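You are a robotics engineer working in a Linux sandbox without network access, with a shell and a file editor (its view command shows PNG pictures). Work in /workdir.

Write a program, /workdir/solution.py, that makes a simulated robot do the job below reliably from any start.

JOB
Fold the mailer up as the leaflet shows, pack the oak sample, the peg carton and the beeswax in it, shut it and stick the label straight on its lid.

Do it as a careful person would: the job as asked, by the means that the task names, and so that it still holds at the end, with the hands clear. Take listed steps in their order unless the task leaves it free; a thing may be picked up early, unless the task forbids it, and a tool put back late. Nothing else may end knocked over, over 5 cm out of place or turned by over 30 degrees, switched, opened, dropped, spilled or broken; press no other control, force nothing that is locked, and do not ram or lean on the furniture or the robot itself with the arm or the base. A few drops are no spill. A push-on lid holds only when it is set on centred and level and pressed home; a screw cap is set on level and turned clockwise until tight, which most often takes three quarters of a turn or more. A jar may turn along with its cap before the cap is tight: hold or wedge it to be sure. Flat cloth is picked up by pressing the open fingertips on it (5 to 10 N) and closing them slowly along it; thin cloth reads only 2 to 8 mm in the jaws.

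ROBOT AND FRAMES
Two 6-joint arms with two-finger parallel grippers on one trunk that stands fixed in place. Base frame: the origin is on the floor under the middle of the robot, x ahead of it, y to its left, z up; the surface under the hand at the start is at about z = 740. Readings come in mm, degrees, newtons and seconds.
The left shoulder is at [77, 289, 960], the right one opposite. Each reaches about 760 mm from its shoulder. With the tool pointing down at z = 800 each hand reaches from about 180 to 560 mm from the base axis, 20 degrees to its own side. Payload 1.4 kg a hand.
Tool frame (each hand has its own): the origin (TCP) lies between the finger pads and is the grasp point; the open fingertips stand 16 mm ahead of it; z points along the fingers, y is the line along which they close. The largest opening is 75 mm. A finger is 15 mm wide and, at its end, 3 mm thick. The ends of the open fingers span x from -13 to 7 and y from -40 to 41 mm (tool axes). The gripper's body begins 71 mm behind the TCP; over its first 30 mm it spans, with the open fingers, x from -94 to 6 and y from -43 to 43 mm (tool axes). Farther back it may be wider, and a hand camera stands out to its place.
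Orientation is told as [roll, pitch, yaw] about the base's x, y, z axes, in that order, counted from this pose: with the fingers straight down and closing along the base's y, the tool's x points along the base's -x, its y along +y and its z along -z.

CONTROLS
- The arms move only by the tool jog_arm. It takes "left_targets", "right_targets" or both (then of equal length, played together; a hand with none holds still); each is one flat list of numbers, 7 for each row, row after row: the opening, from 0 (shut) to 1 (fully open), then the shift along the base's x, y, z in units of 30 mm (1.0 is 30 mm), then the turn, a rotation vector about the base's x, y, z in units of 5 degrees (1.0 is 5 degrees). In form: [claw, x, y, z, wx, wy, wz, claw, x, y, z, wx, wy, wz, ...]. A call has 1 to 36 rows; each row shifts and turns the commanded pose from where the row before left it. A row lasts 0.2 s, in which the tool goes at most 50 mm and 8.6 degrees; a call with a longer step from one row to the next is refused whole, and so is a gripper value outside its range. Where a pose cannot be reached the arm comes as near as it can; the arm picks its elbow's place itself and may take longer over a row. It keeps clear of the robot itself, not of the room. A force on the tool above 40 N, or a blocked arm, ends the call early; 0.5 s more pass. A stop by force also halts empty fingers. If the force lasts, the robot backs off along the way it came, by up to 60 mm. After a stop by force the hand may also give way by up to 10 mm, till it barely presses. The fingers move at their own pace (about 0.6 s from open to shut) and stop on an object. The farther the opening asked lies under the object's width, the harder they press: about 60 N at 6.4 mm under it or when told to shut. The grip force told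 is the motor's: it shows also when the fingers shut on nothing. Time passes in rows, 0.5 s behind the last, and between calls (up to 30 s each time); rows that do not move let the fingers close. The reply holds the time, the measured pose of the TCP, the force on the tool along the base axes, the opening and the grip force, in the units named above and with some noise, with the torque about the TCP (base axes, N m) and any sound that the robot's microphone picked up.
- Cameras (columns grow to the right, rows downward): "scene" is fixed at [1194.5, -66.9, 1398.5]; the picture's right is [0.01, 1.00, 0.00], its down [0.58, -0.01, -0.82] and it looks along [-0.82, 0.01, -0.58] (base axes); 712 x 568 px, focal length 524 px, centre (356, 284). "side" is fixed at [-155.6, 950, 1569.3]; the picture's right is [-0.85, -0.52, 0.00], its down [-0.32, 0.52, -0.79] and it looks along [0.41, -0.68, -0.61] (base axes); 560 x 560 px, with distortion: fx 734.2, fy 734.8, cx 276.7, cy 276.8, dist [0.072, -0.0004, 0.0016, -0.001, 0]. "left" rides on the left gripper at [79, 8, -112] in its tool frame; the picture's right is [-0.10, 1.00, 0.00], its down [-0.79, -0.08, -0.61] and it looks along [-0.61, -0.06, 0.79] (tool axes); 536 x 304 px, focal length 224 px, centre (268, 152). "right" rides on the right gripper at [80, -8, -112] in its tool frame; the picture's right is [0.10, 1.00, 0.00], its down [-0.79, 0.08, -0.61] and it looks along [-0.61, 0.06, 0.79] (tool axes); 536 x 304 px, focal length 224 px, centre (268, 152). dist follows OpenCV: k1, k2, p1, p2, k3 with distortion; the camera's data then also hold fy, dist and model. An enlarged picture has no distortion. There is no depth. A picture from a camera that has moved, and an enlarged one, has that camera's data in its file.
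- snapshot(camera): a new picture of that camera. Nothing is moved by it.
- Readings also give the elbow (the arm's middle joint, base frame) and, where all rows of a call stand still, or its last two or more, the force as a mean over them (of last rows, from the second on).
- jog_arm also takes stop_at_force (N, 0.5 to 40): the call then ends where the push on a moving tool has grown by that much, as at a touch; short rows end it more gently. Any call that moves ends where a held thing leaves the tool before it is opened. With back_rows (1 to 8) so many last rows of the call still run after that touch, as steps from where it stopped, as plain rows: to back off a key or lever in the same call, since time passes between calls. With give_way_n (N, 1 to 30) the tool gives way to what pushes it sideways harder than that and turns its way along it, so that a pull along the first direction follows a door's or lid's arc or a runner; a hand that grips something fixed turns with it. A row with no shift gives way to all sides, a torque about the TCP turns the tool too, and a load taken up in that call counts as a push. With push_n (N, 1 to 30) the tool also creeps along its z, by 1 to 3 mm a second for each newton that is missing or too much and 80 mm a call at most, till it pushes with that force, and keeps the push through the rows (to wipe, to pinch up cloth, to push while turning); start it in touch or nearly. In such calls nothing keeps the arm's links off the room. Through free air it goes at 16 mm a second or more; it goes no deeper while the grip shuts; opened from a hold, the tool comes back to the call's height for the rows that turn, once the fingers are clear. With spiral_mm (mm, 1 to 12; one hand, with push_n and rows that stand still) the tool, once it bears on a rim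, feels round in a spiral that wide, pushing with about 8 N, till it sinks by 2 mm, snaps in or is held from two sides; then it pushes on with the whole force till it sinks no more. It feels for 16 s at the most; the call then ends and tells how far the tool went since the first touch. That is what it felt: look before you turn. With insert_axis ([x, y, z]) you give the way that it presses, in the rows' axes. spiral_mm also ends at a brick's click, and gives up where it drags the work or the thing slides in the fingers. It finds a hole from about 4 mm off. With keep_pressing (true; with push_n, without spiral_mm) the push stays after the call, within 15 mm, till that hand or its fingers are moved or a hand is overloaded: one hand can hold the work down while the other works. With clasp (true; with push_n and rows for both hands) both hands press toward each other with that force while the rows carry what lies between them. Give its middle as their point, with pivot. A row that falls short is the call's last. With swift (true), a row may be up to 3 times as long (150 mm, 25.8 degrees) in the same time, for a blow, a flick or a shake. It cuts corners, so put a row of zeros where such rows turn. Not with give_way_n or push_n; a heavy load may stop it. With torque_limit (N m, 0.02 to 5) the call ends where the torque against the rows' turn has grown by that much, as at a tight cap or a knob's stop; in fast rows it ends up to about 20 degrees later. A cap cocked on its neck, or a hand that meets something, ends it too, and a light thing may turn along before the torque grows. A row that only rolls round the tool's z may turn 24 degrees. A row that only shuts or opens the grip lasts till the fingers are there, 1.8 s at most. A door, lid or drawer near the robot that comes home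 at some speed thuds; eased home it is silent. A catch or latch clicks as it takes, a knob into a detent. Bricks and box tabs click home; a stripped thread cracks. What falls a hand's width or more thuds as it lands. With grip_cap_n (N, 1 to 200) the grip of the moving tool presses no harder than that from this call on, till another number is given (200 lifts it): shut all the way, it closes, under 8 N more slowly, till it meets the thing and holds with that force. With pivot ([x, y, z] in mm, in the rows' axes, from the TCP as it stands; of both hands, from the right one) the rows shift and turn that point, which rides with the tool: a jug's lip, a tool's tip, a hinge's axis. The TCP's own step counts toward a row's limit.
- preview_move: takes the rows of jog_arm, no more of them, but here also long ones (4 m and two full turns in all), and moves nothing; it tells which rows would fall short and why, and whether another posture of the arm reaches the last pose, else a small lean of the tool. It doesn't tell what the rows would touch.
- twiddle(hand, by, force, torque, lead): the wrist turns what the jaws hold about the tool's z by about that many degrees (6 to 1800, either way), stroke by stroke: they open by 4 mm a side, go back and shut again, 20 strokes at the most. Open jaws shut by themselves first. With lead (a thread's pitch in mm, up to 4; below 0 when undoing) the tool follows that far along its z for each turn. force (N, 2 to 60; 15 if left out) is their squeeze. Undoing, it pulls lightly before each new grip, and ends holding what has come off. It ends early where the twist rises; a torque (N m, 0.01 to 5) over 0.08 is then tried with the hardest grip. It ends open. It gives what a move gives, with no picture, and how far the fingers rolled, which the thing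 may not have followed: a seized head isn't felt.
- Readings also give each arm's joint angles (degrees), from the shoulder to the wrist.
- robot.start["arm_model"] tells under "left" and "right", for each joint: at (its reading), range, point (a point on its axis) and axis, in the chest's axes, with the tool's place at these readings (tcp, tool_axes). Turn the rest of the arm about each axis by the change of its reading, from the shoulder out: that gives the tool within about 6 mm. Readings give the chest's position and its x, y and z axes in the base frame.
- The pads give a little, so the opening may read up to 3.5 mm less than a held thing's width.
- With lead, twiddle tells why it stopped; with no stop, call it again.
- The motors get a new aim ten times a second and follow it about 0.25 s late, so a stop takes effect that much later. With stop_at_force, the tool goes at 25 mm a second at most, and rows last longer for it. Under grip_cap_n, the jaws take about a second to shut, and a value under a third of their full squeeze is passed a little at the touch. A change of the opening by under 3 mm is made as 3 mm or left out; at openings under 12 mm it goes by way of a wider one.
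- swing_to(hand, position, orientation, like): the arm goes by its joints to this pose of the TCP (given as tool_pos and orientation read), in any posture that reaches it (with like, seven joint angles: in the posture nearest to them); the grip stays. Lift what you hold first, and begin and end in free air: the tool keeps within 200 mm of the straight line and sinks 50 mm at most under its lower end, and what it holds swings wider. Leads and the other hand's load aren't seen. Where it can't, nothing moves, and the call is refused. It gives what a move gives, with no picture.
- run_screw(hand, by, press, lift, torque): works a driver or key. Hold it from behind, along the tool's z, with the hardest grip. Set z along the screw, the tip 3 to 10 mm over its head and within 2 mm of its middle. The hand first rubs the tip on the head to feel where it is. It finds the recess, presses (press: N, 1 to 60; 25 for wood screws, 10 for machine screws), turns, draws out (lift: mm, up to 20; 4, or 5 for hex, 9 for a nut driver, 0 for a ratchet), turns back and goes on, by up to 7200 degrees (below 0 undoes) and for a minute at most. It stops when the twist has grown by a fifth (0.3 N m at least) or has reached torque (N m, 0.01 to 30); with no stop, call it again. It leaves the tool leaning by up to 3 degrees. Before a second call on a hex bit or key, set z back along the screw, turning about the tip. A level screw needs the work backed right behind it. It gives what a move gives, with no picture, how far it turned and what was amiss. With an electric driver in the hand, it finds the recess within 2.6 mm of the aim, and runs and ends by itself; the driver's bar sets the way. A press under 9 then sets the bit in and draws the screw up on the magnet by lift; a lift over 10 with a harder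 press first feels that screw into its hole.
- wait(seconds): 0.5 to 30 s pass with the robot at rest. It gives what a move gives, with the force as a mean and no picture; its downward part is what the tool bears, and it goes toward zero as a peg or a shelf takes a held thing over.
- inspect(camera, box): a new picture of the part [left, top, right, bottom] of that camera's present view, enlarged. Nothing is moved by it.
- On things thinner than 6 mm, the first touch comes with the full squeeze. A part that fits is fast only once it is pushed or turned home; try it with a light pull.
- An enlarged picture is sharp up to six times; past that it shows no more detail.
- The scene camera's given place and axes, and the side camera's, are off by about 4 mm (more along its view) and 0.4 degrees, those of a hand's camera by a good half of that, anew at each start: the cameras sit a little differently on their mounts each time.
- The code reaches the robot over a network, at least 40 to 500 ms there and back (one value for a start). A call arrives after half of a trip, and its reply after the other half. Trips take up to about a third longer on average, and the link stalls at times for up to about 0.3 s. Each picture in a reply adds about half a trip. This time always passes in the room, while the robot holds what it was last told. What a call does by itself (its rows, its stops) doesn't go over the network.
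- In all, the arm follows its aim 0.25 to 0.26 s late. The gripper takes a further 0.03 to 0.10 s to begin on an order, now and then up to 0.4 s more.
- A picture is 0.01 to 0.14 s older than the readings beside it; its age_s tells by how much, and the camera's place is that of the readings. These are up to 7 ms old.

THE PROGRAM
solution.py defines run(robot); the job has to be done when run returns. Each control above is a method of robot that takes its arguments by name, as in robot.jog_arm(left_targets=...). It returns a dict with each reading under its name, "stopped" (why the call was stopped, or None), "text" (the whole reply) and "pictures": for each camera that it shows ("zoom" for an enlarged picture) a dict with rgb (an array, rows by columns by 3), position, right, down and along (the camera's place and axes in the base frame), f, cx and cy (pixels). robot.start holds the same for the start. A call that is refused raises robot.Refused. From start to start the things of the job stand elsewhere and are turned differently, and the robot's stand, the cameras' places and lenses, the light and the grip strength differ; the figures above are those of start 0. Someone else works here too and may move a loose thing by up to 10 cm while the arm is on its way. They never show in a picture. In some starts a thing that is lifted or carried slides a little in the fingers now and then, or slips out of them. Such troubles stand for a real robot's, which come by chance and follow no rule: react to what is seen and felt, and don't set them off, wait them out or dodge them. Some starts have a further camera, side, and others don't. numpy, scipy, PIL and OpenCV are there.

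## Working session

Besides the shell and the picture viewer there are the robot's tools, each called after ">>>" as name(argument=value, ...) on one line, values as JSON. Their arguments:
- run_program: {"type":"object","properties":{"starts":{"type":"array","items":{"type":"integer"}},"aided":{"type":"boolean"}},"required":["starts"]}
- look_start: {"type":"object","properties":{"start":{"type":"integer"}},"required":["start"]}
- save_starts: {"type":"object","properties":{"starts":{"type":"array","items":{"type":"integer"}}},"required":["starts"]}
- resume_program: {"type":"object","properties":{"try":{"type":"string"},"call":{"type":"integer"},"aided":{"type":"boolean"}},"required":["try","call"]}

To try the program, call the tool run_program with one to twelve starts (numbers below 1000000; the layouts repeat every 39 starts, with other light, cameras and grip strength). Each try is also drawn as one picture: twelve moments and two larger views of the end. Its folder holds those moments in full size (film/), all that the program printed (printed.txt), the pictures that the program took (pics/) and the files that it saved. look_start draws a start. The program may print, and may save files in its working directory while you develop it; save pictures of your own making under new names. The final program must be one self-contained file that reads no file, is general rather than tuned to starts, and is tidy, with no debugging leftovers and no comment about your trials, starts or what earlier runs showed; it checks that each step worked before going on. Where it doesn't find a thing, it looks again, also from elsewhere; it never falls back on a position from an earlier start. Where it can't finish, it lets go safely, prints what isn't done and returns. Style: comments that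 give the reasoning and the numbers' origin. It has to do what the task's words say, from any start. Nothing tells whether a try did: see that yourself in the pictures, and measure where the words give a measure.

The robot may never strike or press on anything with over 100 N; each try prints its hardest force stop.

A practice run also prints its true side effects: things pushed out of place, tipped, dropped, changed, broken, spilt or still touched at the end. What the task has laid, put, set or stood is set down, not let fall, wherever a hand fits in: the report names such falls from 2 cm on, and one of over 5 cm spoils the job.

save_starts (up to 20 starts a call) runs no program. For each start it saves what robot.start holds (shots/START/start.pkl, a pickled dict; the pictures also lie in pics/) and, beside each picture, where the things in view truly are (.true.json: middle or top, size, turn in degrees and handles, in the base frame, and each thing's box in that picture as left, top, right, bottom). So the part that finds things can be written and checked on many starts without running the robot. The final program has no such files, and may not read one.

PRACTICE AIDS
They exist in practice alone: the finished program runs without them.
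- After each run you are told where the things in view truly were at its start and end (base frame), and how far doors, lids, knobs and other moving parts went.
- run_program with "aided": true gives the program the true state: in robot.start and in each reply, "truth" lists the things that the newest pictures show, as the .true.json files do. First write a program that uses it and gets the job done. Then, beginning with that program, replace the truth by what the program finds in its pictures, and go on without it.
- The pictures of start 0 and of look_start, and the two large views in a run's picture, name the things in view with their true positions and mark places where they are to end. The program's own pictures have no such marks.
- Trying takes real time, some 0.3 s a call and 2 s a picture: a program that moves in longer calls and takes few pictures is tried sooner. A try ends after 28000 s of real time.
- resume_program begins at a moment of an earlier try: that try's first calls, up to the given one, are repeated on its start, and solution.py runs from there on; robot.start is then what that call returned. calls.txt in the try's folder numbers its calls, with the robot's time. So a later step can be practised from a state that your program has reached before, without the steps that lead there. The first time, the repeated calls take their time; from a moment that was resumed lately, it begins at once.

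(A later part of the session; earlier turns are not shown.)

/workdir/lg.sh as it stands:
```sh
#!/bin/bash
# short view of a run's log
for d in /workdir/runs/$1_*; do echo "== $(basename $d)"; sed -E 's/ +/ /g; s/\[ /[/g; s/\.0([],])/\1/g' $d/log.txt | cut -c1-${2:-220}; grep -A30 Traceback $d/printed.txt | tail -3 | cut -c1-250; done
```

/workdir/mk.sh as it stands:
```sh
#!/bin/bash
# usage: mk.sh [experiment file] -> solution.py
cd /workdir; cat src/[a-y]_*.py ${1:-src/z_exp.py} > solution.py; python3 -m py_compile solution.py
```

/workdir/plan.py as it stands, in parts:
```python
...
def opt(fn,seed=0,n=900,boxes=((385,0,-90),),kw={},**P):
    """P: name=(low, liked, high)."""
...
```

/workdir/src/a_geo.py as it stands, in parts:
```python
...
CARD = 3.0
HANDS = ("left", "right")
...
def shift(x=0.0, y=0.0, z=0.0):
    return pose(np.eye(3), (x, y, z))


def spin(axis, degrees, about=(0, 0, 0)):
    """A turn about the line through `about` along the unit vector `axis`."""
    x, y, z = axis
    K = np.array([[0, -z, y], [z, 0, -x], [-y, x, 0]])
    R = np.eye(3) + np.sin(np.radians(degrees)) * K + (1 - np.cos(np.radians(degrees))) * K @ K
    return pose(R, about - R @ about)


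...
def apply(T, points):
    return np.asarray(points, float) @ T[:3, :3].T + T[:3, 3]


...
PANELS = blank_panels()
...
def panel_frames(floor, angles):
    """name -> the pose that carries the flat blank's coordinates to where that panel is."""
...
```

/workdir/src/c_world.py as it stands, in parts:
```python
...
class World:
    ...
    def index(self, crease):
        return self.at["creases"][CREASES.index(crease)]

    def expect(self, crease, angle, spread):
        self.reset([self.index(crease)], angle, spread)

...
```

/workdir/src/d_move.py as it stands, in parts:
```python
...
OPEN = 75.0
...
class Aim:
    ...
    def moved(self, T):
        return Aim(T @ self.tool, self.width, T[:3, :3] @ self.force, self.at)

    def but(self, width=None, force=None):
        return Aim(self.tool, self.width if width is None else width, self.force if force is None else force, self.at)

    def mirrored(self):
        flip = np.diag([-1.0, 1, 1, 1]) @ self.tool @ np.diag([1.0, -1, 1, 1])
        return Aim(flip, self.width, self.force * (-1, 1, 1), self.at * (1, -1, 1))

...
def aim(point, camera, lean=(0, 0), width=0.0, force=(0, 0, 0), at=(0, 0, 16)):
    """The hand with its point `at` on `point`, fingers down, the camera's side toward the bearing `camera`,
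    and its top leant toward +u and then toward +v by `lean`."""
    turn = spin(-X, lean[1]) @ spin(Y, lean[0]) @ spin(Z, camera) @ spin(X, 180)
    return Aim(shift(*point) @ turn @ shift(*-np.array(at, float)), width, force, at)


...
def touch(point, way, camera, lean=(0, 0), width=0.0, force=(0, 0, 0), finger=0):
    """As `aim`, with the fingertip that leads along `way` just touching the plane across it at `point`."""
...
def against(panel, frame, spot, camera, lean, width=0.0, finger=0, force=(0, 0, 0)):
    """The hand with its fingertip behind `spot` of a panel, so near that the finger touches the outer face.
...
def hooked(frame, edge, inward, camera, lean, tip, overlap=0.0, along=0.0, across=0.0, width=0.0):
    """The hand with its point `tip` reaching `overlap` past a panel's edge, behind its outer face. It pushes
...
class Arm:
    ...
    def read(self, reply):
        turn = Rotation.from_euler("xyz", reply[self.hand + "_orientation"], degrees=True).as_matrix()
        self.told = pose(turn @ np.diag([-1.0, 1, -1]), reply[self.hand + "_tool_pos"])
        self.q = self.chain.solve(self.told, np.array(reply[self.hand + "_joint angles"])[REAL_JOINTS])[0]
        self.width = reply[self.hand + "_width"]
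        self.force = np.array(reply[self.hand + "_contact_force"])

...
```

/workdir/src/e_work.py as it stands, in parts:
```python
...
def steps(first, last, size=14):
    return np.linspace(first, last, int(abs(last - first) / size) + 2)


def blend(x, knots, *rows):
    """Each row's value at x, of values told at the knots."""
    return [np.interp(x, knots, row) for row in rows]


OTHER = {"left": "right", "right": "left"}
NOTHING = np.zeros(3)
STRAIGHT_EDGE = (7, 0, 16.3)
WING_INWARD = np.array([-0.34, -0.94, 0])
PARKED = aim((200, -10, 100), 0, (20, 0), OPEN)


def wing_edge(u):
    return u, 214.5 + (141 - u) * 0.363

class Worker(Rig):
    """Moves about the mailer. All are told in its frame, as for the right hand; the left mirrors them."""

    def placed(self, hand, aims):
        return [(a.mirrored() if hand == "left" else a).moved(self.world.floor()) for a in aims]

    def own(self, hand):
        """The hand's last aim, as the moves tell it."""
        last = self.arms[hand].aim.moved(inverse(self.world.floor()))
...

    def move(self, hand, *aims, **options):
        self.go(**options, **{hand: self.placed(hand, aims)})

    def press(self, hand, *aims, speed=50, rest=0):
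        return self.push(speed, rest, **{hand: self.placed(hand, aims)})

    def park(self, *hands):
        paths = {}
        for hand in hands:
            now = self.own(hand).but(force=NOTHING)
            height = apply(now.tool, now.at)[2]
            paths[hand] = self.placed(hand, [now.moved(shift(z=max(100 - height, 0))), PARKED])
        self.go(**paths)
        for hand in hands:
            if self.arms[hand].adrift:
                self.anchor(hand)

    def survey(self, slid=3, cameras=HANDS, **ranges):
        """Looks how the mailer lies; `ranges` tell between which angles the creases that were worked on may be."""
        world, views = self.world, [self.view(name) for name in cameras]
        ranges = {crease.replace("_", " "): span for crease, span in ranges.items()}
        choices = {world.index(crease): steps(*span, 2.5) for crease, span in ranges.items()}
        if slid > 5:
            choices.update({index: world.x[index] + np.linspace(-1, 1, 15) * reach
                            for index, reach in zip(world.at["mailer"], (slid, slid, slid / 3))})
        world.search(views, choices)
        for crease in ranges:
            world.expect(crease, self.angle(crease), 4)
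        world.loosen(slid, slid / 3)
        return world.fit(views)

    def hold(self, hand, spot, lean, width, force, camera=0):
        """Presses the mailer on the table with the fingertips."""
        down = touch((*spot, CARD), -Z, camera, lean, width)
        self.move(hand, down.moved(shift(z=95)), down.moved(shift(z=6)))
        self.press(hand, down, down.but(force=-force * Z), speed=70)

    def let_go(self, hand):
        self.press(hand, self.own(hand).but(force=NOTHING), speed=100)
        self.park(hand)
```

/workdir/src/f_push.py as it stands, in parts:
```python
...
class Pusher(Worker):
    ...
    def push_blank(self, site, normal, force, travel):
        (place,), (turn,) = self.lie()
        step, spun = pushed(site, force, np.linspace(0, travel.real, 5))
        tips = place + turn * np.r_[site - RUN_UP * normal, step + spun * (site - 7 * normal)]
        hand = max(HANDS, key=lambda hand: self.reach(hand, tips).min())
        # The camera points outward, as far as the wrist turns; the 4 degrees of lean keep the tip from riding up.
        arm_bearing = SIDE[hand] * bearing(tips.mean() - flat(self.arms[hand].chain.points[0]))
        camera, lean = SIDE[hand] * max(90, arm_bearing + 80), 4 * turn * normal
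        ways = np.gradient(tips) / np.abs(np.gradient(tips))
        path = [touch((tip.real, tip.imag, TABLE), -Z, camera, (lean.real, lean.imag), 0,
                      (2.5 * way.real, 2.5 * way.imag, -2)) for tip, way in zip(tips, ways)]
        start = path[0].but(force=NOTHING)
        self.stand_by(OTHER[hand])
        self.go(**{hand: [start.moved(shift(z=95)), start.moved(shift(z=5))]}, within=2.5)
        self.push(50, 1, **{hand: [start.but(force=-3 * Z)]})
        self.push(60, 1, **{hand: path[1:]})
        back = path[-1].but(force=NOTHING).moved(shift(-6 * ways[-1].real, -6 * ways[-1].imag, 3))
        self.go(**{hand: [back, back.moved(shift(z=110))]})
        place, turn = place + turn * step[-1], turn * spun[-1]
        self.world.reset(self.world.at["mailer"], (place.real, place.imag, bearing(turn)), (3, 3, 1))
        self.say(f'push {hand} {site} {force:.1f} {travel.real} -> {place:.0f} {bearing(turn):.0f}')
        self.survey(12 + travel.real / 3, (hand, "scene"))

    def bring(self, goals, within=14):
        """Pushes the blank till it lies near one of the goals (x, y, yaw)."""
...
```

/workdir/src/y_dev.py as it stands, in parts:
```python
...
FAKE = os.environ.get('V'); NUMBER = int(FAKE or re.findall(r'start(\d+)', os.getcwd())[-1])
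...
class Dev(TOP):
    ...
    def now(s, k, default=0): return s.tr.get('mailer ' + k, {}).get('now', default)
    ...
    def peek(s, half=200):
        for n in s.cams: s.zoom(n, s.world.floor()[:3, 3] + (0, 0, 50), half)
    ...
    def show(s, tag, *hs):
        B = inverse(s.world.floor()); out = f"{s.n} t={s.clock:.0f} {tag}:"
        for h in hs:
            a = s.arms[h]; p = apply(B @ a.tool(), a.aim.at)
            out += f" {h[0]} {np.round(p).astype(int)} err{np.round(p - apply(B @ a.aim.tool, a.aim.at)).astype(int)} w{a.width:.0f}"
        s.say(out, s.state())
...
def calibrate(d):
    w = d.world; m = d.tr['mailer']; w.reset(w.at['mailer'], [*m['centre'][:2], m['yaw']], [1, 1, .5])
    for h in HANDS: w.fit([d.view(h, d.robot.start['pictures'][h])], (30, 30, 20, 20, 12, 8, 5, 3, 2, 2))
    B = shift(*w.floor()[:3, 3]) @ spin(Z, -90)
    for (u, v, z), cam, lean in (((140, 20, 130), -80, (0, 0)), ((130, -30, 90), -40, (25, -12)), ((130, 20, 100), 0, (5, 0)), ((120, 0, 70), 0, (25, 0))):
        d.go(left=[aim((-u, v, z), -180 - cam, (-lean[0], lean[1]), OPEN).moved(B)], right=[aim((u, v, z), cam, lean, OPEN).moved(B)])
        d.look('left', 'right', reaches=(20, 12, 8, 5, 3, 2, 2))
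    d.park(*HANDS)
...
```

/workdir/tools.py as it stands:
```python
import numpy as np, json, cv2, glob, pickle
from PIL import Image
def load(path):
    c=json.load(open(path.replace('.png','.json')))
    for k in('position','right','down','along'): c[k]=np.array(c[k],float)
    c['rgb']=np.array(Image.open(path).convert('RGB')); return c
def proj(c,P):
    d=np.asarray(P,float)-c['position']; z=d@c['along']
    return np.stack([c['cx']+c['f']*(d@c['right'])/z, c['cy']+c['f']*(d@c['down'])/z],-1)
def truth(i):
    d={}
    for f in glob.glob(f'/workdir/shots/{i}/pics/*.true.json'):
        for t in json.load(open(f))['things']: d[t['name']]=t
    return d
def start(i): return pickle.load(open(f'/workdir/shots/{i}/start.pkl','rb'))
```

```bash
cd /workdir; ls runs | tr '\n' ' ' | cut -c1-1500; echo; for r in 024 025 026; do ./lg.sh $r 130 | grep -v "look " | head -42; done; ls old
```

```text
003_start4 004_start32 005_start32 006_start32 007_start32 008_start32 009_start32 009_start7 010_start19 010_start32 010_start7 011_start30 011_start32 011_start4 012_start26 012_start32 012_start7 012_start71 013_start46 013_start7 013_start71 014_start25 014_start64 015_start25 015_start64 016_start25 017_start25 017_start64 018_start25 018_start64 019_start19 019_start25 019_start64 020_start25 020_start64 021_start25 021_start64 022_start15 022_start29 023_start6 023_start63 024_start15 024_start37 024_start6 025_start15 025_start54 026_start15 026_start54 027_start28 027_start7 028_start7 029_start7 030_start28 030_start7 

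== 024_start15
1 t=2 cal: M=338,-95,741,-109,0 | l at[-137.1 -26.6 130.3] err[1.7 0.4 0.3] w75 | r at[128.1 62.7 126.4] err[2.4 -2. -3.6] w75 
4 t=5 cal: M=338,-95,741,-109,0 | l at[-113.4 -71.8 90.1] err[-0.4 -0.8 0.1] w75 | r at[131.8 13.2 91.7] err[-0.9 -1.1 1.7] w75 
7 t=8 cal: M=338,-95,741,-109,0 | l at[-129. -25.3 99.1] err[0.4 -1.5 -0.9] w75 | r at[115.5 62.1 99.5] err[-0.8 0.5 -0.5] w75 
10 t=11 cal: M=338,-95,741,-109,0 | l at[-113.9 -39.2 68.9] err[-0.5 0.2 -1.1] w75 | r at[112.8 39.7 69.3] err[-0.6 0.3 -0.7] w75 
21 t=26 edge: M=338,-95,742,-109,0 | r at[119.7 218.8 1. ] err[-0.3 -3.2 1. ] w0 
22 t=30 top: M=338,-95,742,-109,0 | r at[116.3 125.3 153.1] err[-3.7 -38. -20.2] w0 
23 t=33 low: M=338,-95,742,-109,0 | r at[115.9 182. 40.7] err[-4.1 -36. -8.2] w0 
24 t=34 released: M=338,-95,742,-109,0 | r at[126.2 232.4 96.2] err[1.2 -0.6 -2.6] w0 
26 t=37 let go: M=338,-96,742,-109,0 
35 t=48 edge: M=338,-96,741,-109,0 | r at[120. 218.3 0.8] err[0. -3.7 0.8] w0 
36 t=53 top: M=338,-96,741,-109,0 | r at[121.8 72.9 132.7] err[1.8 -29.8 -25.9] w0 
37 t=55 low: M=338,-96,741,-109,0 | r at[117.1 174.5 39.7] err[-2.9 -38.2 -16.1] w0 
38 t=57 released: M=338,-96,741,-109,0 | r at[123.9 227.5 104.5] err[-1.1 -0.1 -1.3] w0 
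40 t=57 rest: M=338,-96,741,-109,0 
== 024_start37
1 t=2 cal: M=343,-45,741,-116,0 | l at[-133.3 -43.5 130.4] err[1.3 0.1 0.4] w75 | r at[122. 77.4 128. ] err[5. -2.1 -2. ] w75 
4 t=5 cal: M=343,-45,741,-116,0 | l at[-104.4 -85.7 89.8] err[-0.9 -1.6 -0.2] w75 | r at[127.8 30.9 92.3] err[-2.1 0.6 2.3] w75 
7 t=8 cal: M=343,-45,741,-116,0 | l at[-126.5 -40.9 98. ] err[-0.9 -1.7 -2. ] w75 | r at[108. 74.6 98.5] err[0. -0.5 -1.5] w75 
10 t=10 cal: M=343,-45,741,-116,0 | l at[-107.8 -52.9 70.2] err[0.1 -0.2 0.2] w75 | r at[107.1 51. 69.5] err[-0.7 -1.6 -0.5] w75 
22 t=25 edge: M=343,-45,742,-116,0 | r at[121.4 217.8 0.7] err[1.4 -4.2 0.7] w0 
23 t=29 top: M=343,-45,742,-116,0 | r at[116. 130. 158.1] err[-4. -33.4 -15.2] w0 
24 t=32 low: M=343,-45,742,-116,0 | r at[115.5 185.3 42.6] err[-4.5 -32.7 -6.2] w0 
25 t=33 released: M=343,-45,742,-116,0 | r at[124.6 233.5 100.1] err[-0.4 0.5 1.3] w0 
27 t=35 let go: M=342,-45,742,-116,0 
35 t=45 edge: M=342,-45,741,-116,0 | r at[121.6 217.5 0.5] err[1.6 -4.5 0.5] w0 
36 t=49 top: M=342,-45,741,-116,0 | r at[126.6 77.3 134.2] err[6.6 -25.3 -24.4] w0 
37 t=51 low: M=342,-45,741,-116,0 | r at[117.9 178.9 44. ] err[-2.1 -33.8 -11.9] w0 
38 t=53 released: M=342,-45,741,-116,0 | r at[125.1 227.8 107.5] err[0.1 0.1 1.6] w0 
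40 t=53 rest: M=342,-45,741,-116,0 
== 024_start6
1 t=2 cal: M=274,-94,741,-88,0 | l at[-141. 21.1 126.9] err[-1.8 -3.6 -3.1] w75 | r at[142.1 15.3 130.8] err[1.5 0. 0.8] w75 
4 t=4 cal: M=274,-94,741,-88,0 | l at[-130.9 -25.2 92.4] err[-0.1 0.6 2.4] w75 | r at[128.7 -35. 90.4] err[-0.3 -1. 0.4] w75 
7 t=6 cal: M=274,-94,741,-88,0 | l at[-129.6 24.9 99.9] err[-0.3 0.6 -0.1] w75 | r at[130.6 15. 98.9] err[-0. -0.9 -1.1] w75 
10 t=8 cal: M=274,-94,741,-88,0 | l at[-120.2 4.5 69.4] err[-0.2 0.6 -0.6] w75 | r at[119.1 -3.6 70. ] err[-0.9 0.2 0. ] w75 
 13 ["left hand out of reach, approached as far as the arm can: row 15 (row 15: the arm would meet the robot's body; short by 6.0 
    raise Hindered(reply["stopped"] or "a pose was out of reach")
<run_path>.Hindered: a pose was out of reach

== 025_start15
1 t=2 cal: M=338,-95,741,-109,0 | l at[-137.9 -26.4 129.8] err[0.9 0.5 -0.2] w75 | r at[128.1 63.9 125.9] err[2.3 -0.8 -4.1] w75 
4 t=5 cal: M=338,-95,741,-109,0 | l at[-112.9 -72.1 90.2] err[0. -1.1 0.2] w75 | r at[130.9 12.4 92.3] err[-1.7 -2. 2.3] w75 
7 t=8 cal: M=338,-95,741,-109,0 | l at[-129.4 -24.3 99.5] err[-0.1 -0.5 -0.5] w75 | r at[114.5 61.7 100.4] err[-1.7 0.1 0.4] w75 
10 t=11 cal: M=338,-95,741,-109,0 | l at[-113.3 -40.5 68.6] err[0. -1.1 -1.4] w75 | r at[113.5 38.6 68.1] err[0.2 -0.8 -1.9] w75 
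5.5 -11 -18: edge:3,1 0/0/-0 | 3:3,-4 1/1/0 | 6:4,-1 3/3/1 | 9:4,0 5/5/2 | 12:4,1 7/6/3 | 16:4,-1 9/8/4 | 22:46,5 0/-1/1 | 
8 -8 -8: edge:4,1 0/-1/1 | 3:4,-1 1/1/2 | 6:5,1 3/3/3 | 9:52,12 0/-0/1 | 
8 -8 -2: edge:5,1 0/-0/1 | 3:6,1 1/2/2 | 6:48,8 0/-0/1 | 
53 t=62 end: M=338,-95,741,-109,0 
rest:-23,-10 0/nan/1 | 
== 025_start54
1 t=4 cal: M=338,-95,741,-109,0 | l at[-139.4 -29.1 128.9] err[-0.6 -1.9 -1.1] w75 | r at[126.6 63.5 127. ] err[0.9 -1.4 -3. ] w75
4 t=8 cal: M=338,-95,741,-109,0 | l at[-112.2 -73. 90.1] err[0.6 -1.8 0.1] w75 | r at[132.9 13. 90.6] err[0.2 -1.6 0.6] w75 
7 t=12 cal: M=338,-95,741,-109,0 | l at[-130.2 -22.7 100. ] err[-0.9 1.2 -0. ] w75 | r at[115.2 63. 100.4] err[-1. 1.2 0.4] w75 
10 t=15 cal: M=338,-95,741,-109,0 | l at[-113.6 -39.4 69. ] err[-0.3 0.1 -1. ] w75 | r at[112.9 39.2 69.5] err[-0.4 -0.3 -0.5] w75
8 -8 -2: edge:6,-0 0/-0/-0 | 3:7,2 2/2/2 | 6:51,9 0/-0/1 | 
6 -8 0: edge:5,0 0/-0/1 | 3:6,1 2/2/3 | 6:38,7 0/-0/1 | 
10 -8 -4: edge:7,0 0/0/0 | 3:8,2 2/2/2 | 6:61,15 0/-0/1 | 
44 t=66 end: M=338,-95,741,-109,0 
rest:-22,-11 0/nan/1 | 
== 026_start15
1 t=2 cal: M=338,-95,741,-109,0 | l at[-137.4 -26.8 129.4] err[1.4 0.2 -0.6] w75 | r at[128.2 63.4 126.1] err[2.5 -1.3 -3.9] w75 
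4 t=5 cal: M=338,-95,741,-109,0 | l at[-113.2 -71.6 89.6] err[-0.3 -0.6 -0.4] w75 | r at[131.8 13. 91.6] err[-0.9 -1.3 1.6] w75 
7 t=8 cal: M=338,-95,741,-109,0 | l at[-130.2 -25. 99.8] err[-0.8 -1.2 -0.2] w75 | r at[115.2 61.7 100. ] err[-1. 0.1 0. ] w75 
10 t=11 cal: M=338,-95,741,-109,0 | l at[-112.7 -39.9 69.1] err[0.7 -0.5 -0.9] w75 | r at[112.2 39.3 69. ] err[-1.1 -0.1 -1. ] w75
5.5 12: edge:3,0.9 0/-0/-0 | 6:3,2.0 2/2/2 | 12:3,2.5 6/6/4 | 18:2,2.2 10/9/7 | 25:1,2.1 14/13/10 | 40:65,76.5 3/-1/1 | 60:100,114
28 t=37 end: M=338,-95,741,-109,0 bw=3
rest:-13,61.7 3/-1/1 | 
== 026_start54
1 t=4 cal: M=338,-95,741,-109,0 | l at[-139.1 -29. 129.7] err[-0.3 -1.9 -0.3] w75 | r at[127.1 62.6 127.1] err[1.5 -2.3 -2.9] w75 
4 t=8 cal: M=338,-95,741,-109,0 | l at[-113.1 -72.7 90.3] err[-0.3 -1.6 0.3] w75 | r at[132.5 13. 90.3] err[-0.1 -1.7 0.3] w75 
7 t=12 cal: M=338,-95,741,-109,0 | l at[-128.4 -22.5 99.6] err[0.9 1.4 -0.4] w75 | r at[114.7 62.5 100.9] err[-1.4 0.7 0.9] w75 
10 t=16 cal: M=338,-95,741,-109,0 | l at[-114.2 -38.8 68.8] err[-0.9 0.7 -1.2] w75 | r at[113.2 39.8 70.2] err[-0.1 0.2 0.2] w75 
3.5 9: edge:4,0.0 0/-0/-0 | 6:3,1.3 3/2/5 | switch:4,4.5 3/2/3 | 12:5,5.7 6/5/5 | 18:5,6.4 10/8/5 | 25:3,6.6 14/11/6 | 40:2,7.0 28
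31 t=55 end: M=338,-95,741,-109,0 rlw=8 bw=47 tf=-5 li=12
rest:-21,31.9 13/-2/1 | 
dev.py
e1.py
e2.py
e3.py
exp021.py
exp_hinge.py
fit0.py
geo.py
kin.py
stages027.py
t1.py
t2.py
t3.py
t4.py
```

```bash
cd /workdir
cat > t13.py <<'E'
from plan import *
import sys,plan
BX=[(395,-30,-90),(395,60,-90)]
def hinge(c,a): _,at,ax,_=PANELS[c]; return spin(ax,a,at)
def hold(u,v,cam,l1,l2,w=0): return touch((u,v,3),-Z,cam,(l1,l2),w).mirrored()
which=sys.argv[1]
if 'a' in which:
    def f(hu,hv,hc,hl,hl2,l1,l2,lv):
        return [(dict(left=hold(hu,hv,hc,hl,hl2),right=hooked(hinge('right back ear',a),(144,88),-X,-90,(np.interp(a,(10,60,175),(8,l1,l2)),lv*min(a/60,1)),(0,-16,16.3),np.interp(a,(35,70),(0,10)),width=32)),{'right back ear':a}) for a in (0,30,60,100,140,176)]
    opt(f,n=300,boxes=BX,kw=dict(free=22),hu=(20,50,80),hv=(20,55,56),hc=(-100,-90,10),hl=(5,20,35),hl2=(-20,0,10),l1=(15,28,40),l2=(15,25,40),lv=(-15,0,5))
if 'c' in which:
    def f(hu,hv,hc,hl,hl2,lv0,top):
        st=[]
        for a in (0,top/2,top):
            fl=spin(X,a,(0,-59,1.5))
            st.append((dict(left=hold(hu,hv,hc,hl,hl2),right=aim((90,92,30),-90,(0,lv0),3).moved(fl)),{'front':a,'right back ear':90,'left back ear':90,'_fl':fl}))
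        return st
    _pf=plan.panel_frames; plan.panel_frames=lambda B,a:_pf(B@a.get('_fl',np.eye(4)),a)
    opt(f,n=300,boxes=BX,kw=dict(free=30),hu=(-10,20,60),hv=(-112,-105,-90),hc=(-30,0,10),hl=(5,20,40),hl2=(-20,0,10),lv0=(-5,10,20),top=(50,60,61))
if 'e' in which:  # front ear with the wall upright
    def f(z,c0,u0,v0,c1,u1,v1,c2,u2,v2):
        st=[]
        for a in (0,45,90,130,172):
            g=lambda *x:np.interp(a,(0,90,172),x); an={'front':88,'right front ear':a,'right back ear':90,'left back ear':90}
            fr=panel_frames(np.eye(4),an)['right front ear']
            st.append((dict(left=hold(203,0,0,30,0,75),right=against('right front ear',fr,(133,-59-z),g(c0,c1,c2),(g(u0,u1,u2),g(v0,v1,v2)))),an))
        return st
    opt(f,n=500,boxes=BX,kw=dict(free=22),z=(18,30,42),c0=(-130,-60,40),u0=(-10,5,40),v0=(-30,-10,10),c1=(-130,-60,40),u1=(0,15,40),v1=(-25,0,15),c2=(-130,-60,40),u2=(0,10,40),v2=(-5,12,25))
if 'f' in which:  # raise the back by its ear (told for the right hand, used by the left)
    def f(hu,hv,hc,hl,hl2,c0,u0,v0,c1,u1,v1):
        st=[]
        for a in (0,30,60,91):
            g=lambda *x:np.interp(a,(0,91),x); an={'front':88,'right front ear':90,'left front ear':90,'back':a,'right back ear':90,'left back ear':90}
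            fr=panel_frames(np.eye(4),an)['right back ear']
            st.append((dict(left=hold(hu,hv,hc,hl,hl2),right=touch(apply(fr,(112,124.3,1.5)),-fr[:3,1],g(c0,c1),(g(u0,u1),g(v0,v1)))),an))
        return st
    opt(f,n=500,boxes=[(395,30,-90),(395,-60,-90)],kw=dict(free=14),hu=(110,190,215),hv=(-30,0,30),hc=(-10,0,10),hl=(10,25,40),hl2=(-15,0,10),c0=(-40,0,40),u0=(-5,0,15),v0=(0,14,25),c1=(-40,0,40),u1=(-5,0,20),v1=(-30,-12,0))
E
time python3 t13.py acef
```

```text
cost 0.00 hu=50 hv=55 hc=-90 hl=20 hl2=0 l1=28 l2=25 lv=0
   (395, -30, -90) gap 43 (1.2) #5 finger-finger
   (395, 60, -90) gap 43 (1.2) #5 finger-finger
cost 0.37 hu=28 hv=-104 hc=3 hl=33 hl2=0 lv0=-5 top=61
   (395, -30, -90) r card 2 (0.5) #0 finger[  7.   0. -14.] right back ear; gap 43 (1.2) #2 w4-palm
   (395, 60, -90) r card 2 (0.5) #0 finger[  7.   0. -14.] right back ear; gap 45 (1.3) #2 palm-finger
cost 0.03 z=36 c0=-73 u0=18 v0=-13 c1=-53 u1=16 v1=4 c2=-49 u2=14 v2=14
   (395, -30, -90) r bar 35 (1.2) #0 palm; r card 4 (1.3) #0 finger[-24.   3.  -6.] right front ear
   (395, 60, -90) r bar 35 (1.2) #0 palm; r card 4 (1.3) #0 finger[-24.   3.  -6.] right front ear
cost 0.10 hu=183 hv=-8 hc=1 hl=26 hl2=3 c0=18 u0=5 v0=1 c1=17 u1=3 v1=-25
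   (395, 30, -90) clear
   (395, -60, -90) clear
real	0m39.548s
user	0m38.316s
sys	0m0.221s
```

```bash
cd /workdir; cp src/g_fold.py old/g_fold_030.py; python3 - <<'E'
s=open('/workdir/src/e_work.py').read()
a=s.index('STRAIGHT_EDGE'); b=s.index('class Worker')
s=s[:a]+'''PARKED = aim((200, -10, 100), 0, (20, 0), OPEN)


'''+s[b:]
s=s.replace('''    def move(self, hand''','''    def panel(self, hand, name, changed=()):
        """A panel's frame as the hand's moves tell it, with some creases at other angles than now."""
        angles = {crease.replace(hand, "right") if hand in crease else crease.replace("right", "left"): angle
                  for crease, angle in self.world.angles().items()}
        return panel_frames(np.eye(4), {**angles, **dict(changed)})[name]

    def move(self, hand''')
s=s.replace('''    def survey(self, slid=3, cameras=HANDS, **ranges):''','''    def survey(self, ranges=(), slid=3, cameras=HANDS):''').replace('''        ranges = {crease.replace("_", " "): span for crease, span in ranges.items()}\n''','''        ranges = dict(ranges)\n''')
s=s.replace("def hold(self, hand, spot, lean, width, force, camera=0):","def hold(self, hand, spot, camera, lean, width=0, force=22):")
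s=s.replace("down.moved(shift(z=95))","down.moved(shift(z=105))").replace("max(100 - height, 0)","max(105 - height, 0)")
open('/workdir/src/e_work.py','w').write(s)
s=open('/workdir/src/f_push.py').read()
s=s.replace('self.survey(12 + travel.real / 3, (hand, "scene"))','self.survey((), 12 + travel.real / 3, (hand, "scene"))')
open('/workdir/src/f_push.py','w').write(s)
E
cat > src/g_fold.py <<'E'


# ---------------------------------------------------------------- folding

class Folder(Pusher):
    def turn_up(self, hand, crease, edge, top, across):
        """Turns a flat ear or side flap up to `top` degrees with the outer finger's pad.

        The pad bears on the cut edge with 3.5 N, so that friction carries the edge; from 35 degrees on the
        fingertip slips down behind it."""
        def pad(angle, along=0.0, across=0.0, overlap=0.0):
            frame = self.panel(hand, "right " + crease, {"right " + crease: angle})
            overlap = max(overlap, np.interp(angle, (35, 70), (0, 10)))
            lean = np.interp(angle, (10, 60), (8, 27))
            return hooked(frame, edge, -X, -90, (lean, 0), (0, -16, 16.3), overlap, along, across, 32)

        rest = self.angle(f"{hand} {crease}")
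        gap = max(apply(pad(rest).tool, pad(rest).at)[2], 0)
        overlap = min(gap, 10)
        clear = pad(rest, overlap=overlap).moved(shift(-0.5 + overlap / 2)).but(40)
        self.move(hand, clear.moved(shift(z=105)), clear.moved(shift(z=5)), within=1)
        self.survey((), 1)
        down = -self.DOWN * Z * (gap < 10)
        self.press(hand, clear.but(force=down), speed=30, rest=1)
        self.press(hand, pad(rest, overlap=overlap).but(force=down / 3 - self.N * X), speed=30, rest=1); self.show("edge", hand)
        path = [pad(a, np.interp(a, (30, 75), (self.N, 0)), across, overlap) for a in steps(rest, top, 10)[1:]]
        self.press(hand, *path[:2], speed=50); self.show("20", hand)
        self.press(hand, *path[2:], speed=70)
        if top > 160:
            self.press(hand, pad(top, 0, 4), rest=1)
        self.show("top", hand)
        free = 0.55 * top - 14
        self.press(hand, *[pad(a) for a in steps(top, free, 25)], pad(free).moved(shift(15)), speed=170)
        self.park(hand)
        self.survey({f"{hand} {crease}": (0, 100)})

    N, DOWN = 3.5, 3

    def fold_back_ear(self, hand):
        self.hold(OTHER[hand], (55, 52), -90, (20, 0))
        for _ in range(4):
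            self.turn_up(hand, "back ear", (144, 88), 174, 1.2)
            if self.angle(hand + " back ear") > 84:
                break
        self.let_go(OTHER[hand])

    def start_front(self, hand):
        """Holds the flat front wall down and lifts the rest by a back ear, which creases the front wall."""
        def pinch(front, width):
            return aim((90, 94, 30), -90, (0, 7), width).moved(spin(X, front, (0, -59, CARD / 2)))

        self.hold(OTHER[hand], (28, -104), 0, (30, 0))
        around = pinch(0, 30)
        self.move(hand, around.moved(shift(z=80)), around)
        self.press(hand, around.but(0), rest=4); self.show("pinched", hand)
        self.press(hand, *[pinch(a, 0).but(force=(0, 0, 2 * min(a / 10, 1))) for a in steps(0, 58)], speed=90, rest=1); self.show("lifted", hand)
        self.press(hand, *[pinch(a, 0) for a in steps(58, 8)], speed=120); self.show("lowered", hand)
        self.press(hand, pinch(8, 30), rest=2)
        self.move(hand, pinch(8, 30).moved(shift(z=60)))
        self.park(hand)
        self.let_go(OTHER[hand])
        self.survey({"front": (0, 50), "back": (0, 20), hand + " back ear": (70, 110)}, 8)

    def fold_front(self, hand, top):
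        def pushing(angle, along=0.0, across=3.0):
            lean = blend(angle, (28, 95), (3, 6), (-10, -14))
            return hooked(hinge("front", angle), (36, -127.5), Y, 0, lean, (0, 0, 16.3), 14, along, across)

        rest = self.angle("front")
        near = pushing(rest, 0, 0).moved(shift(0, -12, 0))
        self.move(hand, near.moved(shift(0, 25, 70)), near.moved(shift(z=25)), near)
        self.press(hand, *[pushing(a, np.interp(a, (35, 80), (3, 0)), np.interp(a, (rest, rest + 45), (0.5, 3.5)))
                           for a in steps(rest, top)], speed=60, rest=1); self.show("pressed", hand)
        self.press(hand, *[pushing(a, 0, 0) for a in steps(top, 65)], speed=120)
        self.park(hand)
        self.survey({"front": (20, 100)})

    def fold_front_ear(self, hand, top):
        def pushing(angle, gap=0.0, force=0.0):
            frame = self.panel(hand, "right front ear", {"right front ear": angle})
            camera, *lean = blend(angle, (0, 90, 172), (-73, -53, -49), (18, 16, 14), (-13, 4, 14))
            return against("right front ear", frame, (133, -93), camera, lean, force=force * Z).moved(shift(*-gap * frame[:3, 2]))

        rest = self.angle(hand + " front ear")
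        near = pushing(rest, 12)
        self.move(hand, near.moved(shift(z=75)), near)
        self.press(hand, *[pushing(a, 0, np.interp(a, (rest, rest + 30), (0.5, 2))) for a in steps(rest, top)], speed=70, rest=1); self.show("pressed", hand)
        self.press(hand, *[pushing(a) for a in steps(top, 75, 25)], pushing(75, 10), speed=170)
        self.park(hand)
        self.survey({hand + " front ear": (0, 100), "front": (70, 100)})
E
cat > src/z_exp.py <<'E'
def stages(d):
    def fake(**k):
        if FAKE:
            for c, a in k.items(): d.world.expect(c.replace('_', ' '), a, 1)
    def flap(h): d.hold(h, (203, 0), 0, (30, 0), OPEN, 25)
    return [('cal', lambda: calibrate(d)),
            ('place', lambda: (d.bring([(395, y, -90) for y in range(-30, 31, 10)]), d.park(*HANDS))),
            ('rbe', lambda: (fake(right_back_ear=85), d.fold_back_ear('right'))),
            ('lbe', lambda: (fake(left_back_ear=85), d.fold_back_ear('left'))),
            ('start', lambda: (d.start_front('right'), fake(front=26))),
            ('front', lambda: (flap('left'), d.fold_front('right', 170), fake(front=88))),
            ('rfe', lambda: (d.fold_front_ear('right', 175), fake(right_front_ear=90), d.let_go('left'))),
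            ('lfe', lambda: (flap('right'), d.fold_front_ear('left', 175), fake(left_front_ear=90), d.let_go('right'), d.peek())),
            ]
E
./mk.sh; V=7 python3 fake.py 7
```

```text
start 7 cpu 10.1 93 t=153 pressed: l [-50 -61  
   63 ['right joint -20 j4 [23. 75. 10. 88. 87. 16.]'] < 64 t=95 pinched
   64 ['right joint -5 j4 [23. 85.  9. 88. 87. 22.]'] < 64 t=95 pinched
   65 ['right joint -327 j2 [ 46. 118.   2.  88. 127.  43.]'] < 65 t=99 lifted
   66 ['right joint -315 j2 [ 48. 118.   2.  88. 131.  45.]'] < 66 t=101 lowered
   67 ['right joint -239 j2 [ 24. 118.   2.  88.  90.  24.]'] < 77 t=122 pressed
   68 ['right joint -299 j2 [ 24. 118.   2.  88.  90.  23.]'] < 77 t=122 pressed
   69 ['right joint -305 j2 [ 13. 118.   2.  88.  71. -78.]'] < 77 t=122 pressed
   76 ['right joint -302 j2 [ 18. 118.   2.  88.  72. -73.]'] < 77 t=122 pressed
   77 ['right joint -241 j2 [ 54. 118.   2.  88. 101. -36.]'] < 77 t=122 pressed
   78 ['right joint -242 j2 [ 52. 118.   2.  88.  98. -37.]'] < 83 t=134 pressed
   79 ['right joint -306 j2 [ 14. 118.   2.  88.  72. -77.]'] < 83 t=134 pressed
   82 ['right joint -304 j2 [ 13. 118.   2.  88.  69. -72.]', 'r bar 20 (0.7) #12 palm'] < 83 t=134 pressed
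   83 ['right joint -220 j2 [ 25. 118.   2.  88.  71. -13.]'] < 83 t=134 pressed
   84 ['right joint -220 j2 [ 26. 118.   2.  88.  73. -13.]'] < 93 t=153 pressed
   85 ['right joint -306 j2 [ 13. 118.   2.  88.  70. -78.]'] < 93 t=153 pressed
   90 ['right joint -315 j2 [  6. 118.   2.  88.  60. -89.]'] < 93 t=153 pressed
   91 ['right joint -210 j2 [  6. 118.   2.  88.  59. -89.]'] < 93 t=153 pressed
   92 ['l bar 21 (0.7) #12 palm'] < 93 t=153 pressed
   98 ['right joint -210 j2 [  6. 118.   2.  88.  59. -89.]'] < 
   99 ['right joint -308 j2 [  5. 118.   2.  88.  58. -90.]'] < 
```

```bash
cd /workdir; sed -i 's/aim((90, 94, 30), -90, (0, 7), width)/aim((90, 94, 30), -90, (0, -7), width)/; s/(28, -104), 0, (30, 0))/(28, -104), 0, (33, 0))/' src/g_fold.py; ./mk.sh; V=7 python3 fake.py 7
```

```text
start 7 cpu 4.6 93 t=153 pressed: l [-50 -61  
   82 ['r bar 20 (0.7) #12 palm'] < 83 t=134 pressed
   92 ['l bar 21 (0.7) #12 palm'] < 93 t=153 pressed
```

>>> run_program(starts=[7,28], aided=true)

```text
start 7: the program ran to its end; ended at 220 s after 146 calls; force stops 0; side effects: care label feed is still touched; care label is still touched; care box right inner is still touched; picture: runs/031_start7/film.png
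truly, at the start (base frame, mm): mailer middle [366.0, -20.0, 741.0], turned -87.0 degrees; oak sample middle [531.0, 375.0, 748.0], turned -112.0 degrees; mailer inside top [370.0, -19.0, 743.0], turned -87.0 degrees; peg carton middle [423.0, 370.0, 748.0], turned -75.0 degrees; beeswax middle [318.0, 352.0, 748.0], turned 148.0 degrees; label middle [393.0, -336.0, 815.0], turned -83.0 degrees; mailer front wall middle [273.0, -24.0, 741.0], turned to 0.0 degrees (shut 90.0, open 0.0); mailer left inner wall middle [357.0, 183.0, 741.0], turned to 0.0 degrees (shut 90.0, open 0.0); mailer right front ear middle [279.0, -140.0, 741.0], turned to -0.0 degrees (shut 90.0, open 0.0); mailer left wall top middle [359.0, 146.0, 741.0], turned to 0.0 degrees (shut 90.0, open 0.0); mailer left front ear middle [269.0, 93.0, 741.0], turned to -0.0 degrees (shut 90.0, open 0.0); mailer left outer wall middle [360.0, 108.0, 741.0], turned to -0.0 degrees (shut 90.0, open 0.0); mailer right outer wall middle [371.0, -147.0, 741.0], turned to -0.0 degrees (shut 90.0, open 0.0); mailer right wall top middle [373.0, -185.0, 741.0], turned to 0.0 degrees (shut 90.0, open 0.0); mailer back wall middle [459.0, -16.0, 741.0], turned to -0.0 degrees (shut 90.0, open 0.0); mailer left back ear middle [453.0, 101.0, 741.0], turned to 0.0 degrees (shut 90.0, open 0.0)
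truly, at the end (base frame, mm): mailer middle [407.0, 3.0, 742.0], turned -85.0 degrees; oak sample middle [531.0, 375.0, 748.0], turned -112.0 degrees; mailer inside top [411.0, 3.0, 743.0], turned -85.0 degrees; peg carton middle [423.0, 370.0, 748.0], turned -75.0 degrees; beeswax middle [318.0, 352.0, 748.0], turned 148.0 degrees; label middle [393.0, -336.0, 815.0], turned -83.0 degrees; mailer right inner wall middle [425.0, -200.0, 741.0], turned to 0.1 degrees (shut 90.0, open 0.0); mailer right wall top middle [422.0, -163.0, 741.0], turned to -0.1 degrees (shut 90.0, open 0.0); mailer left front ear middle [319.0, 111.0, 769.0], turned to -0.7 degrees (shut 90.0, open 0.0); mailer right outer wall middle [419.0, -125.0, 742.0], turned to -0.0 degrees (shut 90.0, open 0.0); label feeder middle [426.0, -332.0, 777.0], turned -83.0 degrees; mailer right front ear middle [361.0, -95.0, 784.0], turned to 83.2 degrees (shut 90.0, open 0.0); mailer left outer wall middle [395.0, 130.0, 742.0], turned to 0.0 degrees (shut 90.0, open 0.0); mailer left wall top middle [391.0, 168.0, 742.0], turned to -0.2 degrees (shut 90.0, open 0.0); mailer left inner wall middle [388.0, 205.0, 742.0], turned to 0.2 degrees (shut 90.0, open 0.0); mailer front wall middle [330.0, -5.0, 770.0], turned to 57.7 degrees (shut 90.0, open 0.0)
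truly, parts that move: mailer front wall turns from 90 (shut) to 0 (open) degrees: 0 at the start, 0 to 141.2 on the way, 57.7 at the end; mailer left inner wall turns from 90 (shut) to 0 (open) degrees: 0 at the start, 0 to 0.3 on the way, 0.2 at the end; mailer right front ear turns from 90 (shut) to 0 (open) degrees: -0 at the start, -7.3 to 160.7 on the way, 83.2 at the end; mailer left wall top turns from 90 (shut) to 0 (open) degrees: 0 at the start, -0.2 to 0 on the way, -0.2 at the end; mailer left front ear turns from 90 (shut) to 0 (open) degrees: -0 at the start, -7.3 to -0 on the way, -0.7 at the end; mailer left outer wall turns from 90 (shut) to 0 (open) degrees: -0 at the start, -0.2 to 1.3 on the way, 0 at the end; mailer right outer wall turns from 90 (shut) to 0 (open) degrees: -0 at the start, -0 to 1.2 on the way, -0 at the end; mailer right wall top turns from 90 (shut) to 0 (open) degrees: 0 at the start, -0.1 to 0.9 on the way, -0.1 at the end
Traceback (most recent call last):
  File "solution.py", line 1173, in run
    step(); d.checkpoint(name)
    ~~~~^^
  File "solution.py", line 1197, in <lambda>
    ('lfe', lambda: (flap('right'), d.fold_front_ear('left', 175), fake(left_front_ear=90), d.let_go('right'), d.peek())),
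                                    ~~~~~~~~~~~~~~~~^^^^^^^^^^^^^
  File "solution.py", line 1090, in fold_front_ear
    self.move(hand, near.moved(shift(z=75)), near)
    ~~~~~~~~~^^^^^^^^^^^^^^^^^^^^^^^^^^^^^^^^^^^^^
  File "solution.py", line 813, in move
    self.go(**options, **{hand: self.placed(hand, aims)})
    ~~~~~~~^^^^^^^^^^^^^^^^^^^^^^^^^^^^^^^^^^^^^^^^^^^^^^
  File "solution.py", line 739, in go
    self.play(paths, speed, rest=1 if within else 0)
    ~~~~~~~~~^^^^^^^^^^^^^^^^^^^^^^^^^^^^^^^^^^^^^^^
  File "solution.py", line 731, in play
    raise Hindered(reply["stopped"] or "a pose was out of reach")
<run_path>.Hindered: a pose was out of reach

start 28: the program ran to its end; ended at 225 s after 142 calls; force stops 0; side effects: care label feed is still touched; care label is still touched; care box right inner is still touched; picture: runs/031_start28/film.png
truly, at the start (base frame, mm): mailer middle [347.0, 0.0, 741.0], turned -96.0 degrees; oak sample middle [306.0, 309.0, 748.0], turned 99.0 degrees; mailer inside top [351.0, 0.0, 743.0], turned -96.0 degrees; peg carton middle [489.0, 365.0, 748.0], turned 147.0 degrees; beeswax middle [277.0, 187.0, 748.0], turned -63.0 degrees; label middle [475.0, -380.0, 815.0], turned -98.0 degrees; mailer right front ear middle [243.0, -106.0, 741.0], turned to -0.0 degrees (shut 90.0, open 0.0); mailer front wall middle [254.0, 10.0, 741.0], turned to 0.0 degrees (shut 90.0, open 0.0); mailer right outer wall middle [334.0, -127.0, 741.0], turned to -0.0 degrees (shut 90.0, open 0.0); mailer right wall top middle [330.0, -165.0, 741.0], turned to 0.0 degrees (shut 90.0, open 0.0); mailer left front ear middle [267.0, 125.0, 741.0], turned to -0.0 degrees (shut 90.0, open 0.0); mailer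 right inner wall middle [326.0, -202.0, 741.0], turned to 0.0 degrees (shut 90.0, open 0.0); mailer left wall top middle [364.0, 165.0, 741.0], turned to 0.0 degrees (shut 90.0, open 0.0); mailer left inner wall middle [367.0, 202.0, 741.0], turned to 0.0 degrees (shut 90.0, open 0.0); mailer left outer wall middle [360.0, 127.0, 741.0], turned to -0.0 degrees (shut 90.0, open 0.0); mailer right back ear middle [427.0, -125.0, 741.0], turned to 0.0 degrees (shut 90.0, open 0.0)
truly, at the end (base frame, mm): mailer middle [413.0, -31.0, 742.0], turned -81.0 degrees; oak sample middle [306.0, 309.0, 748.0], turned 99.0 degrees; mailer inside top [417.0, -31.0, 743.0], turned -81.0 degrees; peg carton middle [489.0, 365.0, 748.0], turned 147.0 degrees; beeswax middle [277.0, 187.0, 748.0], turned -63.0 degrees; label middle [475.0, -380.0, 815.0], turned -98.0 degrees; mailer right inner wall middle [444.0, -232.0, 741.0], turned to 0.1 degrees (shut 90.0, open 0.0); mailer right wall top middle [438.0, -195.0, 741.0], turned to -0.1 degrees (shut 90.0, open 0.0); mailer left front ear middle [318.0, 72.0, 769.0], turned to -0.9 degrees (shut 90.0, open 0.0); mailer right outer wall middle [432.0, -158.0, 742.0], turned to -0.0 degrees (shut 90.0, open 0.0); mailer right front ear middle [372.0, -130.0, 784.0], turned to 86.3 degrees (shut 90.0, open 0.0); mailer left outer wall middle [393.0, 95.0, 742.0], turned to 0.0 degrees (shut 90.0, open 0.0); mailer left wall top middle [387.0, 133.0, 742.0], turned to -0.2 degrees (shut 90.0, open 0.0); mailer front wall middle [336.0, -43.0, 770.0], turned to 56.9 degrees (shut 90.0, open 0.0); mailer left inner wall middle [382.0, 170.0, 742.0], turned to 0.2 degrees (shut 90.0, open 0.0); label feeder middle [507.0, -385.0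, 777.0], turned -98.0 degrees
truly, parts that move: mailer right front ear turns from 90 (shut) to 0 (open) degrees: -0 at the start, -5.5 to 166 on the way, 86.3 at the end; mailer front wall turns from 90 (shut) to 0 (open) degrees: 0 at the start, 0 to 139.6 on the way, 56.9 at the end; mailer right outer wall turns from 90 (shut) to 0 (open) degrees: -0 at the start, -0.1 to 1.2 on the way, -0 at the end; mailer right wall top turns from 90 (shut) to 0 (open) degrees: 0 at the start, -0.1 to 1.1 on the way, -0.1 at the end; mailer left front ear turns from 90 (shut) to 0 (open) degrees: -0 at the start, -5.5 to 0.1 on the way, -0.9 at the end; mailer right inner wall turns from 90 (shut) to 0 (open) degrees: 0 at the start, 0 to 1.2 on the way, 0.1 at the end; mailer left wall top turns from 90 (shut) to 0 (open) degrees: 0 at the start, -0.2 to 0.1 on the way, -0.2 at the end; mailer left inner wall turns from 90 (shut) to 0 (open) degrees: 0 at the start, 0 to 0.3 on the way, 0.2 at the end
Traceback (most recent call last):
  File "solution.py", line 1173, in run
    step(); d.checkpoint(name)
    ~~~~^^
  File "solution.py", line 1197, in <lambda>
    ('lfe', lambda: (flap('right'), d.fold_front_ear('left', 175), fake(left_front_ear=90), d.let_go('right'), d.peek())),
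                                    ~~~~~~~~~~~~~~~~^^^^^^^^^^^^^
  File "solution.py", line 1090, in fold_front_ear
    self.move(hand, near.moved(shift(z=75)), near)
    ~~~~~~~~~^^^^^^^^^^^^^^^^^^^^^^^^^^^^^^^^^^^^^
  File "solution.py", line 813, in move
    self.go(**options, **{hand: self.placed(hand, aims)})
    ~~~~~~~^^^^^^^^^^^^^^^^^^^^^^^^^^^^^^^^^^^^^^^^^^^^^^
  File "solution.py", line 739, in go
    self.play(paths, speed, rest=1 if within else 0)
    ~~~~~~~~~^^^^^^^^^^^^^^^^^^^^^^^^^^^^^^^^^^^^^^^
  File "solution.py", line 731, in play
    raise Hindered(reply["stopped"] or "a pose was out of reach")
<run_path>.Hindered: a pose was out of reach
```

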